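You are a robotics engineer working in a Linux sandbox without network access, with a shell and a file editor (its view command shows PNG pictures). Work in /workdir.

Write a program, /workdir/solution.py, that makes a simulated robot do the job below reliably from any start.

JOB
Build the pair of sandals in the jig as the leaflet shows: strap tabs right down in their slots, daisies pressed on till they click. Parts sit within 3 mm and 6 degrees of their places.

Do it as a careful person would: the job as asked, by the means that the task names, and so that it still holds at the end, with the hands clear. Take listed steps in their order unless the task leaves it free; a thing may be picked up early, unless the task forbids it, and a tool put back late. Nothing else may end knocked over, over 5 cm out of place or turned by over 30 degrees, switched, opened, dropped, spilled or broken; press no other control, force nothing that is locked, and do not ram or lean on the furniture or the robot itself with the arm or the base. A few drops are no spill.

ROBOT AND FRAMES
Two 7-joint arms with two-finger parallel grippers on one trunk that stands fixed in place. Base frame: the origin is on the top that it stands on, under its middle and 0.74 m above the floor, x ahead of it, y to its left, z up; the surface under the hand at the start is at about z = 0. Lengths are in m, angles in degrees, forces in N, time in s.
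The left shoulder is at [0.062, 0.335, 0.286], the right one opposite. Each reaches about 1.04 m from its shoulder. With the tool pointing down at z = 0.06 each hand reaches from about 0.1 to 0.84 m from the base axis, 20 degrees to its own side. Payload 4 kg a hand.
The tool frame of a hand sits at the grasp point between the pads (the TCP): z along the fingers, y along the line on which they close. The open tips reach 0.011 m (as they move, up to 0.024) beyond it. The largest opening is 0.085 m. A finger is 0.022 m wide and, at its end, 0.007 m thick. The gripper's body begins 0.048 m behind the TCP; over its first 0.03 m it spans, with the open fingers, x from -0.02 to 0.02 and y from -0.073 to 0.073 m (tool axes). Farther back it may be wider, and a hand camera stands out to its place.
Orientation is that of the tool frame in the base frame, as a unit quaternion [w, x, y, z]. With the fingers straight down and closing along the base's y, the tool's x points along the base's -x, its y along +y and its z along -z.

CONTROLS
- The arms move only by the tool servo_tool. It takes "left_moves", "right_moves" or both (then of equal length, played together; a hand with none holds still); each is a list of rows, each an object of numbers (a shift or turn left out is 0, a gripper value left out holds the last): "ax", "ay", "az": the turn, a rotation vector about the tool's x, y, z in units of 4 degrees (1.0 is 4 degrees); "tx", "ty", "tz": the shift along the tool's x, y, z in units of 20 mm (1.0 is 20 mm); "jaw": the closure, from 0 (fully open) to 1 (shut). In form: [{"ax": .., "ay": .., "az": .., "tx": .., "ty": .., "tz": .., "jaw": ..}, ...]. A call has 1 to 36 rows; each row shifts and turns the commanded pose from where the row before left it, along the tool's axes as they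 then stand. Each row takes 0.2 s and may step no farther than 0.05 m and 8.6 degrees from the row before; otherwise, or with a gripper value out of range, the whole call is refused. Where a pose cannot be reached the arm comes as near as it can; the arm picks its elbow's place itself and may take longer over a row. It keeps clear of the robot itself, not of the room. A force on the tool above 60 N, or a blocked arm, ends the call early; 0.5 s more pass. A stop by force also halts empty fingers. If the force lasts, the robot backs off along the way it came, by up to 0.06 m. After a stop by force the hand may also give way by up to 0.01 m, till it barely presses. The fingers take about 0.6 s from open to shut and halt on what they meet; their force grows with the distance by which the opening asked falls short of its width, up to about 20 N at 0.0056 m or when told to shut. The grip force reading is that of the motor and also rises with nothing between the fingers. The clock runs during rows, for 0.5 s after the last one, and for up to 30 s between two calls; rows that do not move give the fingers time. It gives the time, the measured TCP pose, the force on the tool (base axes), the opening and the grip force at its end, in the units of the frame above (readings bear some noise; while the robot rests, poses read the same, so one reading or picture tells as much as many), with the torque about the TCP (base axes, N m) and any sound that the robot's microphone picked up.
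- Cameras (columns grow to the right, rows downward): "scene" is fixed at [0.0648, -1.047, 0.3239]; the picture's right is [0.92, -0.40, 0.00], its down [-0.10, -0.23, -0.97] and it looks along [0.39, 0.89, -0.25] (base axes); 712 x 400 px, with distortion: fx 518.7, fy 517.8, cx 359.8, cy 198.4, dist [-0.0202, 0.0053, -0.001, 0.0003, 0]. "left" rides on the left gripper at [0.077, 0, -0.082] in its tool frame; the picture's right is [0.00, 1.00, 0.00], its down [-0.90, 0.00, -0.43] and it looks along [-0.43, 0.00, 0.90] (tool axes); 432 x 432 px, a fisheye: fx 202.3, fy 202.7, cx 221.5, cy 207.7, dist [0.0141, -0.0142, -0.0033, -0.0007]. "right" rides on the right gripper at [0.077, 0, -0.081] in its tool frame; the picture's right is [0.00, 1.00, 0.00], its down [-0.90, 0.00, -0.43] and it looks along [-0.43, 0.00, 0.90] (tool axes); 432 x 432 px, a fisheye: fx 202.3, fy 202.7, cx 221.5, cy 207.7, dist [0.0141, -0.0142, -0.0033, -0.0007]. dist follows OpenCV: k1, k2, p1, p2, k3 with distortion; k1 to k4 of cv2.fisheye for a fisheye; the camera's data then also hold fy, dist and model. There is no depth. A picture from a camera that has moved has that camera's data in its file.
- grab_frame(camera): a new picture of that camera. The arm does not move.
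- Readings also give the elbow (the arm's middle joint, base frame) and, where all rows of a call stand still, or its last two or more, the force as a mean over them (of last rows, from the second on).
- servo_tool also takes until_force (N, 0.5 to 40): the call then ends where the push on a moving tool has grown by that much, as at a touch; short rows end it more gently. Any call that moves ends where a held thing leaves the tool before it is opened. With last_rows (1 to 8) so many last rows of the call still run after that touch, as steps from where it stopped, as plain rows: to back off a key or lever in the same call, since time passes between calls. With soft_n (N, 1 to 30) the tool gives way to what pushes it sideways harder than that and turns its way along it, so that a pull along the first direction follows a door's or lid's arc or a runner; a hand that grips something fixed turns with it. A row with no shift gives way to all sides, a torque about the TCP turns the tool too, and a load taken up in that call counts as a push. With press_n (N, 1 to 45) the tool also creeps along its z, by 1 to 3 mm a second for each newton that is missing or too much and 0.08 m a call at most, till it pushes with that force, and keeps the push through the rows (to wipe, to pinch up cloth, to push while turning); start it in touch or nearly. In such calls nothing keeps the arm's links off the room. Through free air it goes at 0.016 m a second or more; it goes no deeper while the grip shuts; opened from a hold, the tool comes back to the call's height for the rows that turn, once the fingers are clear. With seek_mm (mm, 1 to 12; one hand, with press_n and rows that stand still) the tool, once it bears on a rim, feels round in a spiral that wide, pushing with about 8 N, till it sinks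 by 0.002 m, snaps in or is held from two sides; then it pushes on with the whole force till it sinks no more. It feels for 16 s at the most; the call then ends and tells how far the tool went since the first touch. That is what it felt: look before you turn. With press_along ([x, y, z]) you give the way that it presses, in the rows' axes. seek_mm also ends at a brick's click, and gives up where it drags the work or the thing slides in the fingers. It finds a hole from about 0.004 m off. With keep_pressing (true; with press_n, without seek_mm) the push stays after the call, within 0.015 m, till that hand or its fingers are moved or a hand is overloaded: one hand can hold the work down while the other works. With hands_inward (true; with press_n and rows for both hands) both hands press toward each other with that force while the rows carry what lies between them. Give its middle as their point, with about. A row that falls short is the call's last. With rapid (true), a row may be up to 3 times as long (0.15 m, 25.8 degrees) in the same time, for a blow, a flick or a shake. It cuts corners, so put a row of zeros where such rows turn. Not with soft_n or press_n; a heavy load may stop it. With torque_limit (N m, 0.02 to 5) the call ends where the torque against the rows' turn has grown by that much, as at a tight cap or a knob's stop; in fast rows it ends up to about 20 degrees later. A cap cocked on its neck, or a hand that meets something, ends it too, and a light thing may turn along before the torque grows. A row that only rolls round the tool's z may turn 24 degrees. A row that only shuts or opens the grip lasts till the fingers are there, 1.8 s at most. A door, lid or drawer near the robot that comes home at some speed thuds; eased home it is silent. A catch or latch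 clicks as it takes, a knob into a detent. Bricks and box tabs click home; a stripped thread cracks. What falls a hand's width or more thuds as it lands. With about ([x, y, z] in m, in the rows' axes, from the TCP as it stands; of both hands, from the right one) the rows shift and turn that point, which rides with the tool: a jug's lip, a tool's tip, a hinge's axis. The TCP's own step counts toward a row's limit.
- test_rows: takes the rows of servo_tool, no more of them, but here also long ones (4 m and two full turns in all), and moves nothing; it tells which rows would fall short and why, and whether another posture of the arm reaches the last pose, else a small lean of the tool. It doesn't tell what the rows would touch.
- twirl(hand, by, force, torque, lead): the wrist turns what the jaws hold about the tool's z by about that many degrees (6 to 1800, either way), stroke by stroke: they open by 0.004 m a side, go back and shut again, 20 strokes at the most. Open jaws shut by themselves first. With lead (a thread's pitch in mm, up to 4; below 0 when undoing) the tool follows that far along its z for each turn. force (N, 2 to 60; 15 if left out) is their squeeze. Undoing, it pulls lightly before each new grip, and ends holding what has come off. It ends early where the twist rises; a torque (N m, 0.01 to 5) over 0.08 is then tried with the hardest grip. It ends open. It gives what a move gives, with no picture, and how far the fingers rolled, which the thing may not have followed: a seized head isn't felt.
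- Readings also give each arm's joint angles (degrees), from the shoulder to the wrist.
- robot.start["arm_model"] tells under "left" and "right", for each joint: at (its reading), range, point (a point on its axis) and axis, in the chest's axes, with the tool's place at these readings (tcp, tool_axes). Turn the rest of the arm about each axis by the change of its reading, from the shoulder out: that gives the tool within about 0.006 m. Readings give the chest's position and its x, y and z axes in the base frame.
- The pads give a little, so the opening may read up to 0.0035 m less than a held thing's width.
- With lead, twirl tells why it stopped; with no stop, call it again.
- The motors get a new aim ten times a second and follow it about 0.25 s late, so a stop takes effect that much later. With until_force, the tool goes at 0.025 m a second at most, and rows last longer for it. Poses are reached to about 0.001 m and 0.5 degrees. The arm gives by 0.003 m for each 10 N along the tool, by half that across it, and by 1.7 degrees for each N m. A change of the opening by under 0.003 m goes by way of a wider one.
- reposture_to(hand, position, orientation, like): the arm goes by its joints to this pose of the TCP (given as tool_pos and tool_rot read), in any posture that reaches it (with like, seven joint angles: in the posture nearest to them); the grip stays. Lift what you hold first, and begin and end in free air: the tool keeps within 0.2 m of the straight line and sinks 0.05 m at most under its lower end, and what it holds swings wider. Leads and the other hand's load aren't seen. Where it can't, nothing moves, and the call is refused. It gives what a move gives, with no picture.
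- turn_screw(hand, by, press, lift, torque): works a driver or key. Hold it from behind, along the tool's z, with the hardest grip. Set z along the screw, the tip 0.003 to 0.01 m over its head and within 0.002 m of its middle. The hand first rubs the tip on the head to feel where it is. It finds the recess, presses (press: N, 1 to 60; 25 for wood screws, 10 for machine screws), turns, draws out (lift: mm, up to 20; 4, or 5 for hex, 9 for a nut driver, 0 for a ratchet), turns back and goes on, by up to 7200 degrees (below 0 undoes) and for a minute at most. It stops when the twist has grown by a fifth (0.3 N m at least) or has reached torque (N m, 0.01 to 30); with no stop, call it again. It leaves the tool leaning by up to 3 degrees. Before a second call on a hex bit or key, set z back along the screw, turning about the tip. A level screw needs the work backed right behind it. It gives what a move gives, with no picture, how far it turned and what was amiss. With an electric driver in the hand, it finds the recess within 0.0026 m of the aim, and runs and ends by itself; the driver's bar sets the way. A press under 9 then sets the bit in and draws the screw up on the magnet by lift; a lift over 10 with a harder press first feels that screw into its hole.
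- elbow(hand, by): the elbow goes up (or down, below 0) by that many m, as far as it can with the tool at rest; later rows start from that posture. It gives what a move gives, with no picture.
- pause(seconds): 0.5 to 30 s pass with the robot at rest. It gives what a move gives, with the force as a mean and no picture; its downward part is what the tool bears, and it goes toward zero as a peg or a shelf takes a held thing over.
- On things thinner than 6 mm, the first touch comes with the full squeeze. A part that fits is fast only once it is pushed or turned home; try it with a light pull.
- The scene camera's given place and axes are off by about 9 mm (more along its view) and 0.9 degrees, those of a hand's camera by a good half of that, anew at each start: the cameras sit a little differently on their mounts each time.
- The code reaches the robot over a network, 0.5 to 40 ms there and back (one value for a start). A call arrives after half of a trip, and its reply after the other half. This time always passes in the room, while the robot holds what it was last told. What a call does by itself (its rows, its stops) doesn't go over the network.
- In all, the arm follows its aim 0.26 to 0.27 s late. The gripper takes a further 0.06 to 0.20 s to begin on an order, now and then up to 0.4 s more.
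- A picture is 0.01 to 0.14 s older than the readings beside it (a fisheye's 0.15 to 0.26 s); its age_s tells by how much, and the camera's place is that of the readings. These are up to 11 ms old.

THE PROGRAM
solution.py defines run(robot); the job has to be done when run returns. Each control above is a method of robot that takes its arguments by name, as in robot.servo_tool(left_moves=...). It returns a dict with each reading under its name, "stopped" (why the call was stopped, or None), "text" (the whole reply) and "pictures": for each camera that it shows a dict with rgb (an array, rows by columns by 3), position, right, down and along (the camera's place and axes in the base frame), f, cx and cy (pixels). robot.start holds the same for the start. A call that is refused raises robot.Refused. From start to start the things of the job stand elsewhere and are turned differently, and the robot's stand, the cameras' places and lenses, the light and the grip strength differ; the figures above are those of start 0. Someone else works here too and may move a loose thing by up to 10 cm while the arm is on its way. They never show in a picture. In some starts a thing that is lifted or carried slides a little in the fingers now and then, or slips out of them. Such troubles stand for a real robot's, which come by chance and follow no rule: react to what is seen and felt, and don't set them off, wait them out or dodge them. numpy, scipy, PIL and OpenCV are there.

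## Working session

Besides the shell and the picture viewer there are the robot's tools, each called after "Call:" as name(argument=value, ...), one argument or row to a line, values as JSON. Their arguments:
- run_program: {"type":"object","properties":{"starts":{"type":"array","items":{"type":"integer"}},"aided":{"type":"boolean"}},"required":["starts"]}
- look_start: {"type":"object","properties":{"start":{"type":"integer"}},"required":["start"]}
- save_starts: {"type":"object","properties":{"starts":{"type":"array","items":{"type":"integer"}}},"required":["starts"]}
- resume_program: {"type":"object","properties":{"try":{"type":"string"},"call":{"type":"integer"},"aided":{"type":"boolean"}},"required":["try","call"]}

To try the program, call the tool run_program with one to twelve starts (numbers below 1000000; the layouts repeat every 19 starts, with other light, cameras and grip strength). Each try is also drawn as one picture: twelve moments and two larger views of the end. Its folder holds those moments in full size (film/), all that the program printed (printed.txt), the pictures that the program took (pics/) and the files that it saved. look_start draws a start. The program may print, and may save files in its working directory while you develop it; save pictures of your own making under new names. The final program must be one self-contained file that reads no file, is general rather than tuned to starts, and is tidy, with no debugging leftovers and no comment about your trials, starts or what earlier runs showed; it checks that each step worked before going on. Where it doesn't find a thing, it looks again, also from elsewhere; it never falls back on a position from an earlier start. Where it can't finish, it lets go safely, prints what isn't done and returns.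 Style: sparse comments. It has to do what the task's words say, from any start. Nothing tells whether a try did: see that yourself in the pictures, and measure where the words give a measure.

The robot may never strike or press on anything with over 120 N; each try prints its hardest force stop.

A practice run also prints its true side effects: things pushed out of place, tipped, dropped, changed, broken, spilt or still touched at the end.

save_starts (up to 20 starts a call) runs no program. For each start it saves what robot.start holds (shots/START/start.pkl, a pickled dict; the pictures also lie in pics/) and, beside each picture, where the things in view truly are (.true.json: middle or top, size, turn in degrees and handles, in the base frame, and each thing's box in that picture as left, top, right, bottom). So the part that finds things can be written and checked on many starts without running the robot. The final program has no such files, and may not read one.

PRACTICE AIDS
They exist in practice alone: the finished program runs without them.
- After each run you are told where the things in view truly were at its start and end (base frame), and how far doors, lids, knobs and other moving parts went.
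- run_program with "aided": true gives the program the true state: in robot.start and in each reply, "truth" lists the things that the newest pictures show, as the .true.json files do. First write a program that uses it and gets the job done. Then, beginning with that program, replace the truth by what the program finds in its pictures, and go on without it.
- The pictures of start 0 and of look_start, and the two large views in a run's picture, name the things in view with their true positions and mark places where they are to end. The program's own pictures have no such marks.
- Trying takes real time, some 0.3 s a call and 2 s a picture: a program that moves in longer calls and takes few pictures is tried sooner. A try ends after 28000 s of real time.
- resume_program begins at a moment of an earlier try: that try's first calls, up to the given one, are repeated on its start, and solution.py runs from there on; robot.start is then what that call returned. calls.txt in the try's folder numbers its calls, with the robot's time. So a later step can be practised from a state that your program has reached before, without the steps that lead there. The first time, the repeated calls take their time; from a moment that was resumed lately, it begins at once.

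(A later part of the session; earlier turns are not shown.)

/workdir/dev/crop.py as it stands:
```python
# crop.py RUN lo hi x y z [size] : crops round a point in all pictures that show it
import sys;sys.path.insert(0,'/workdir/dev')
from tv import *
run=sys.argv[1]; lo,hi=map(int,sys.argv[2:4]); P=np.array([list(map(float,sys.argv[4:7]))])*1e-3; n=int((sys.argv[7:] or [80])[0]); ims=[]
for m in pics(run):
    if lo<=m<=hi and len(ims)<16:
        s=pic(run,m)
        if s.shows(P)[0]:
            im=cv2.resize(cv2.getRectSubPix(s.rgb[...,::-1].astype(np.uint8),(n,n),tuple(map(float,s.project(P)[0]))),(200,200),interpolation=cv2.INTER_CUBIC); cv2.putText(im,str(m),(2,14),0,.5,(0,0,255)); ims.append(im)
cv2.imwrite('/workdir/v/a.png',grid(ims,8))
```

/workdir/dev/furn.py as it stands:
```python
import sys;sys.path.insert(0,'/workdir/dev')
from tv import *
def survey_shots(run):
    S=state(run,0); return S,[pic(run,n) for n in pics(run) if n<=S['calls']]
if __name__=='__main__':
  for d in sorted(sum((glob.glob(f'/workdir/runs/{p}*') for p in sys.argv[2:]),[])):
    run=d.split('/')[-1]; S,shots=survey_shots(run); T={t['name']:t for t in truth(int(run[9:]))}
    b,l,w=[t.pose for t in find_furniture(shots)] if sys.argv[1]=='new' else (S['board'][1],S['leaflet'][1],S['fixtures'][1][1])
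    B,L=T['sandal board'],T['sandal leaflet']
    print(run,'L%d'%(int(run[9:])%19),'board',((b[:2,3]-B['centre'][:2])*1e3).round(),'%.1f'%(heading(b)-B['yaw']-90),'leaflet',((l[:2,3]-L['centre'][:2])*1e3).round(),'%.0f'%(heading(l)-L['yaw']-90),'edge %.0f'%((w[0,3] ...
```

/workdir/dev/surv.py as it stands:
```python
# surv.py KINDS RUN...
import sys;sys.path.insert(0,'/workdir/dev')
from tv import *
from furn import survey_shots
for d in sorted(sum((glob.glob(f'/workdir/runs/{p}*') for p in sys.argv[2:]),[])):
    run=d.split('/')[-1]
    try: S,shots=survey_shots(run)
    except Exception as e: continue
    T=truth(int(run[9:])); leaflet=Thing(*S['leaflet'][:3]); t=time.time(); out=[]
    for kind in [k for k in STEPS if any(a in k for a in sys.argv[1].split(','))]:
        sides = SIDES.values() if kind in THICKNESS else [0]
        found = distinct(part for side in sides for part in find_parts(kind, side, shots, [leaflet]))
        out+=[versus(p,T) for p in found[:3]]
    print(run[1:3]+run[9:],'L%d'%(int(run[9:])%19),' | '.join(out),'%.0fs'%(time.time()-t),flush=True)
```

```bash
cd /workdir && (python3 dev/surv.py sole,cork,foot,strap 023_start101 018_start82 026_start13 026_start142 > /tmp/a.txt 2>&1 & ./E 026_start142 213 330 | cut -c1-170; for f in runs/02[2356]*/log.txt; do python3 - $f <<'E'
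import sys,re
for l in open(sys.argv[1]):
    if ' survey ' in l:
        q=[float(x) for x in re.findall(r"'(\d\.\d\d)'",l)]+[0,0,0]
        if q[1]<.6 or q[2]>q[1]-.12: print(sys.argv[1][5:-8],l[11:230].strip())
E
done; wait); cat /tmp/a.txt; python3 dev/crop.py 026_start142 216 315 320 -90 45 220
```

```text
 213   318 DROP cork [310.0 -79.3 71.8] yaw 0.3 lean 0.3
 215   321 SETBACK the cork slipped out of the fingers
 222   327 locate cork [303.9 -73.8 67.4] yaw -2.5 lean 33.0 q 0.26
 222   327 sightings [('[183.3 -329.7 115.7] yaw -138.0 lean 21.2', '0.40')]
 231   360 locate cork [180.9 -346.5 101.5] yaw -128.5 lean 19.3 q 0.05
 242   376 sightings []
 268   417 sightings []
 296   464 sightings [('[314.1 -65.1 26.3] yaw -168.1 lean 27.7', '0.34')]
 302   488 locate cork [321.7 -93.3 28.3] yaw -178.5 lean 80.7 q 0.35
 302   488 SETBACK the cork is not to be found
 309   500 locate cork [309.7 -77.8 81.5] yaw 0.4 lean 37.5 q 0.18
 309   500 sightings [('[310.5 -96.1 38.5] yaw -1.7 lean 29.0', '0.81')]
 315   525 locate cork [310.5 -96.4 37.3] yaw -1.6 lean 28.5 q 0.85
 315   525 SETBACK the hands cannot get at the cork
 315   525 PUSH right [425.5 -80.3 73.8] yaw 0.0 lean 180.0 [-39.99976395  -0.13741802   0.00008172]
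 328   547 locate cork [283.4 -99.7 35.7] yaw -2.6 lean 24.9 q 0.84
 328   547 plan r25/30(4.4) r0/20(4.4) l0/0(0.5) l0/0(1.2) 336
022_start84 survey toe strap [(0, '[544.6 192.7 0.9] yaw -30.0 lean 2.4', '0.67'), (0, '[460.2 -388.9 46.7] yaw 154.9 lean 150.7', '0.44')]
022_start86 survey toe strap [(0, '[558.6 230.4 13.6] yaw 30.5 lean 89.8', '0.73'), (0, '[515.2 -404.8 21.3] yaw 13.4 lean 84.4', '0.46'), (0, '[502.3 -9.7 54.1] yaw -27.4 lean 100.0', '0.00')]
022_start86 survey instep strap [(0, '[491.9 -517.2 8.3] yaw 137.2 lean 2.0', '0.77'), (0, '[509.7 3.0 10.4] yaw -179.7 lean 12.7', '0.55'), (0, '[508.8 -402.0 37.7] yaw 163.4 lean 103.2', '0.00')]
022_start91 survey toe strap [(0, '[568.4 -265.3 6.4] yaw 40.5 lean 45.7', '0.56'), (0, '[516.5 313.7 17.0] yaw -6.2 lean 68.0', '0.51'), (0, '[506.1 356.6 60.7] yaw -160.3 lean 104.6', '0.31')]
022_start92 survey toe strap [(0, '[526.7 245.3 4.4] yaw 84.8 lean 8.9', '0.75'), (0, '[514.4 -357.6 33.5] yaw 11.7 lean 88.4', '0.40')]
022_start94 survey toe strap [(0, '[479.8 443.6 11.3] yaw 154.9 lean 56.3', '0.60'), (0, '[512.8 -221.7 12.3] yaw 1.3 lean 29.7', '0.48'), (0, '[632.3 -355.8 20.2] yaw 66.4 lean 74.2', '0.00')]
023_start101 survey cork [(1, '[310.1 -28.8 9.2] yaw -176.9 lean 0.4', '0.85'), (-1, '[57.4 -729.7 -2.2] yaw -50.2 lean 9.0', '0.23'), (1, '[151.7 -771.2 -0.5] yaw -178.9 lean 20.4', '0.21')]
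023_start107 survey toe strap [(0, '[458.1 -326.7 9.4] yaw 0.3 lean 4.9', '0.71'), (0, '[535.4 228.3 15.9] yaw 52.8 lean 92.9', '0.48'), (0, '[457.1 -354.1 66.9] yaw 173.0 lean 103.4', '0.48')]
023_start112 survey toe strap [(0, '[464.3 341.4 5.6] yaw 122.5 lean 4.0', '0.72'), (0, '[460.2 -349.7 45.0] yaw 171.0 lean 105.4', '0.54'), (0, '[447.5 333.6 60.8] yaw -65.2 lean 112.7', '0.44')]
025_start118 survey toe strap [(0, '[510.2 -226.4 11.0] yaw 1.2 lean 6.2', '0.52'), (0, '[685.1 350.6 13.9] yaw -160.8 lean 91.3', '0.50'), (0, '[474.8 176.8 39.2] yaw -9.9 lean 91.7', '0.00')]
025_start126 survey toe strap [(0, '[461.0 -327.3 11.7] yaw 1.7 lean 6.1', '0.63'), (0, '[535.6 226.3 13.1] yaw 50.6 lean 86.8', '0.41')]
025_start126 survey instep strap [(0, '[550.3 -452.1 -0.8] yaw 137.5 lean 1.8', '0.72'), (0, '[466.1 121.3 1.3] yaw 6.7 lean 9.1', '0.35'), (0, '[460.5 -320.6 77.9] yaw 167.5 lean 154.4', '0.03')]
025_start128 survey toe strap [(0, '[571.8 129.4 0.8] yaw -49.3 lean 2.2', '0.70'), (0, '[515.0 -363.2 15.6] yaw 2.4 lean 64.0', '0.57'), (0, '[505.6 -407.3 63.3] yaw 164.6 lean 95.1', '0.42')]
026_start142 survey instep strap [(0, '[494.2 39.0 20.1] yaw 139.7 lean 92.0', '0.64'), (0, '[502.6 185.5 7.6] yaw 78.5 lean 27.5', '0.00'), (0, '[489.5 -247.4 -3.9] yaw -2.2 lean 10.5', '0.00')]
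026_start145 survey toe strap [(0, '[456.5 -334.4 13.0] yaw -179.3 lean 17.7', '0.60'), (0, '[535.6 226.5 12.9] yaw 51.2 lean 88.0', '0.56'), (0, '[458.6 89.9 43.5] yaw -3.7 lean 84.0', '0.00')]
026_start151 survey toe strap [(0, '[477.4 428.6 6.3] yaw -23.1 lean 8.1', '0.83'), (0, '[513.0 -220.4 11.5] yaw 2.7 lean 33.6', '0.49'), (0, '[480.6 426.7 79.7] yaw -86.8 lean 171.6', '0.44')]
1882 L6 sole-1 q0.95 d=1,-1,-1 lean 0/0 | sole+1 q0.95 d=1,0,-0 lean 1/0 | sole+1 q0.39 d=-21,-478,-1 lean 0/0 | cork+1 q0.84 d=-1,-1,0 lean 0/0 | cork-1 q0.22 d=83,672,-1 lean 4/5 | cork+1 q0.21 d=-160,-747,-11 lean 20/0 | foot-1 q0.89 d=-0,-1,-1 lean 0/0 | foot+1 q0.88 d=0,-0,0 lean 1/0 | toe +0 q0.65 d=0,0,-1 lean 3/0 | toe +0 q0.61 d=-0,1,0 lean 0/0 | toe +0 q0.09 d=-6,-114,10 lean 116/0 | inst+0 q0.66 d=0,1,-1 lean 1/0 | inst+0 q0.57 d=-1,0,-0 lean 4/0 | inst+0 q0.00 d=0,122,-3 lean 4/0 30s
23101 L6 sole-1 q0.97 d=1,-0,0 lean 0/0 | sole+1 q0.96 d=1,-0,0 lean 0/0 | sole+1 q0.37 d=21,-466,9 lean 16/0 | cork+1 q0.82 d=-0,-0,0 lean 0/0 | cork-1 q0.23 d=-194,-34,-7 lean 9/5 | cork+1 q0.21 d=-159,-746,-10 lean 20/0 | foot+1 q0.91 d=1,-1,0 lean 1/0 | foot-1 q0.91 d=1,-1,-1 lean 0/0 | foot-1 q0.24 d=37,746,1 lean 5/0 | toe +0 q0.70 d=0,-1,-0 lean 4/0 | toe +0 q0.70 d=0,0,0 lean 4/0 | toe +0 q0.36 d=-3,-2,20 lean 95/0 | inst+0 q0.82 d=1,1,-2 lean 1/0 | inst+0 q0.69 d=0,-0,-1 lean 3/0 | inst+0 q0.00 d=97,118,-10 lean 1/0 31s
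26133 L0 sole-1 q0.96 d=1,-1,-0 lean 0/0 | sole+1 q0.91 d=-1,0,-1 lean 0/0 | sole+1 q0.32 d=-7,-528,-1 lean 1/0 | cork+1 q0.83 d=-1,1,-1 lean 1/0 | cork-1 q0.82 d=1,-1,1 lean 1/0 | cork-1 q0.29 d=-33,629,-2 lean 5/0 | foot+1 q0.88 d=-0,1,-1 lean 0/0 | foot-1 q0.84 d=-1,-1,-1 lean 1/0 | toe +0 q0.75 d=0,-1,1 lean 5/3 | toe +0 q0.68 d=-0,1,-1 lean 4/0 | inst+0 q0.76 d=0,1,-2 lean 1/0 | inst+0 q0.74 d=-1,-0,4 lean 91/90 | inst+0 q0.00 d=-70,114,17 lean 38/90 28s
26138 L5 sole+1 q0.95 d=-1,-0,0 lean 0/0 | sole-1 q0.95 d=1,-1,-1 lean 0/0 | sole+1 q0.33 d=82,-484,-1 lean 2/0 | cork+1 q0.83 d=-1,1,-0 lean 0/0 | cork-1 q0.77 d=1,-0,0 lean 8/7 | cork-1 q0.21 d=42,657,1 lean 1/7 | foot-1 q0.92 d=0,-1,-1 lean 1/0 | foot+1 q0.90 d=-1,-0,-0 lean 11/11 | foot+1 q0.23 d=-126,-752,3 lean 3/11 | toe +0 q0.71 d=0,0,-0 lean 2/0 | toe +0 q0.69 d=-0,1,-0 lean 8/9 | toe +0 q0.00 d=-77,-106,5 lean 98/0 | inst+0 q0.77 d=0,0,-1 lean 1/0 | inst+0 q0.74 d=-1,-0,-2 lean 1/0 | inst+0 q0.00 d=99,44,-7 lean 54/0 30s
26142 L9 sole+1 q0.96 d=1,0,-0 lean 0/0 | sole-1 q0.89 d=0,-1,-0 lean 0/0 | sole+1 q0.32 d=-20,-478,-1 lean 1/0 | cork+1 q0.84 d=-0,0,0 lean 0/0 | cork-1 q0.75 d=-0,-0,1 lean 5/5 | cork-1 q0.24 d=5,673,0 lean 6/5 | foot+1 q0.94 d=1,0,0 lean 5/4 | foot-1 q0.92 d=-1,-0,-0 lean 0/0 | foot-1 q0.21 d=95,857,-2 lean 6/0 | toe +0 q0.74 d=1,0,-1 lean 8/9 | toe +0 q0.70 d=1,-1,-1 lean 1/0 | toe +0 q0.07 d=8,-167,-17 lean 36/9 | inst+0 q0.63 d=-1,-0,-0 lean 92/90 | inst+0 q0.00 d=-4,172,16 lean 28/90 | inst+0 q0.00 d=48,163,7 lean 11/90 31s
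```

View /workdir/v/a.png

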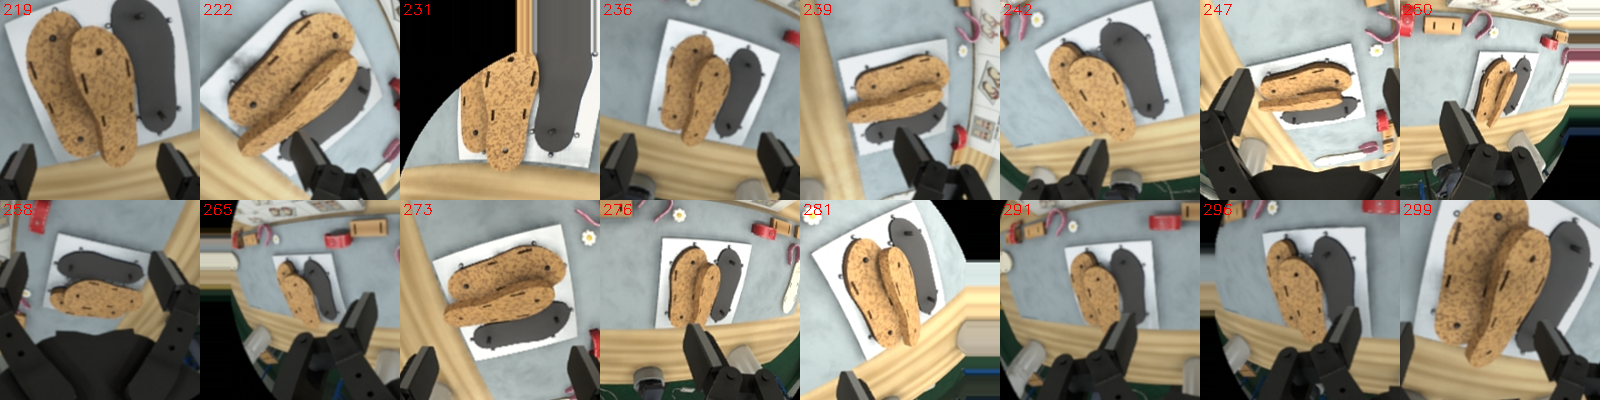

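```bash
cd /workdir && ls && cat build.sh && wc -l src/*
```

```text
E
I
L
S
__pycache__
build.sh
dev
dump.py
pics
runs
shots
solution.py
src
start0
v
#!/bin/bash
cd /workdir; cat src/*.py > dev/lib.py
if [ "$1" = final ]; then cat src/[1-8]*.py | grep -v '#dbg$' > solution.py; else cat src/*.py "$@" > solution.py; fi
python3 -m py_compile solution.py
   428 src/10_geom.py
   263 src/20_vision.py
   281 src/30_find.py
   165 src/40_arm.py
   268 src/50_plan.py
   304 src/60_work.py
   367 src/70_task.py
    57 src/90_dbg.py
  2133 total
```

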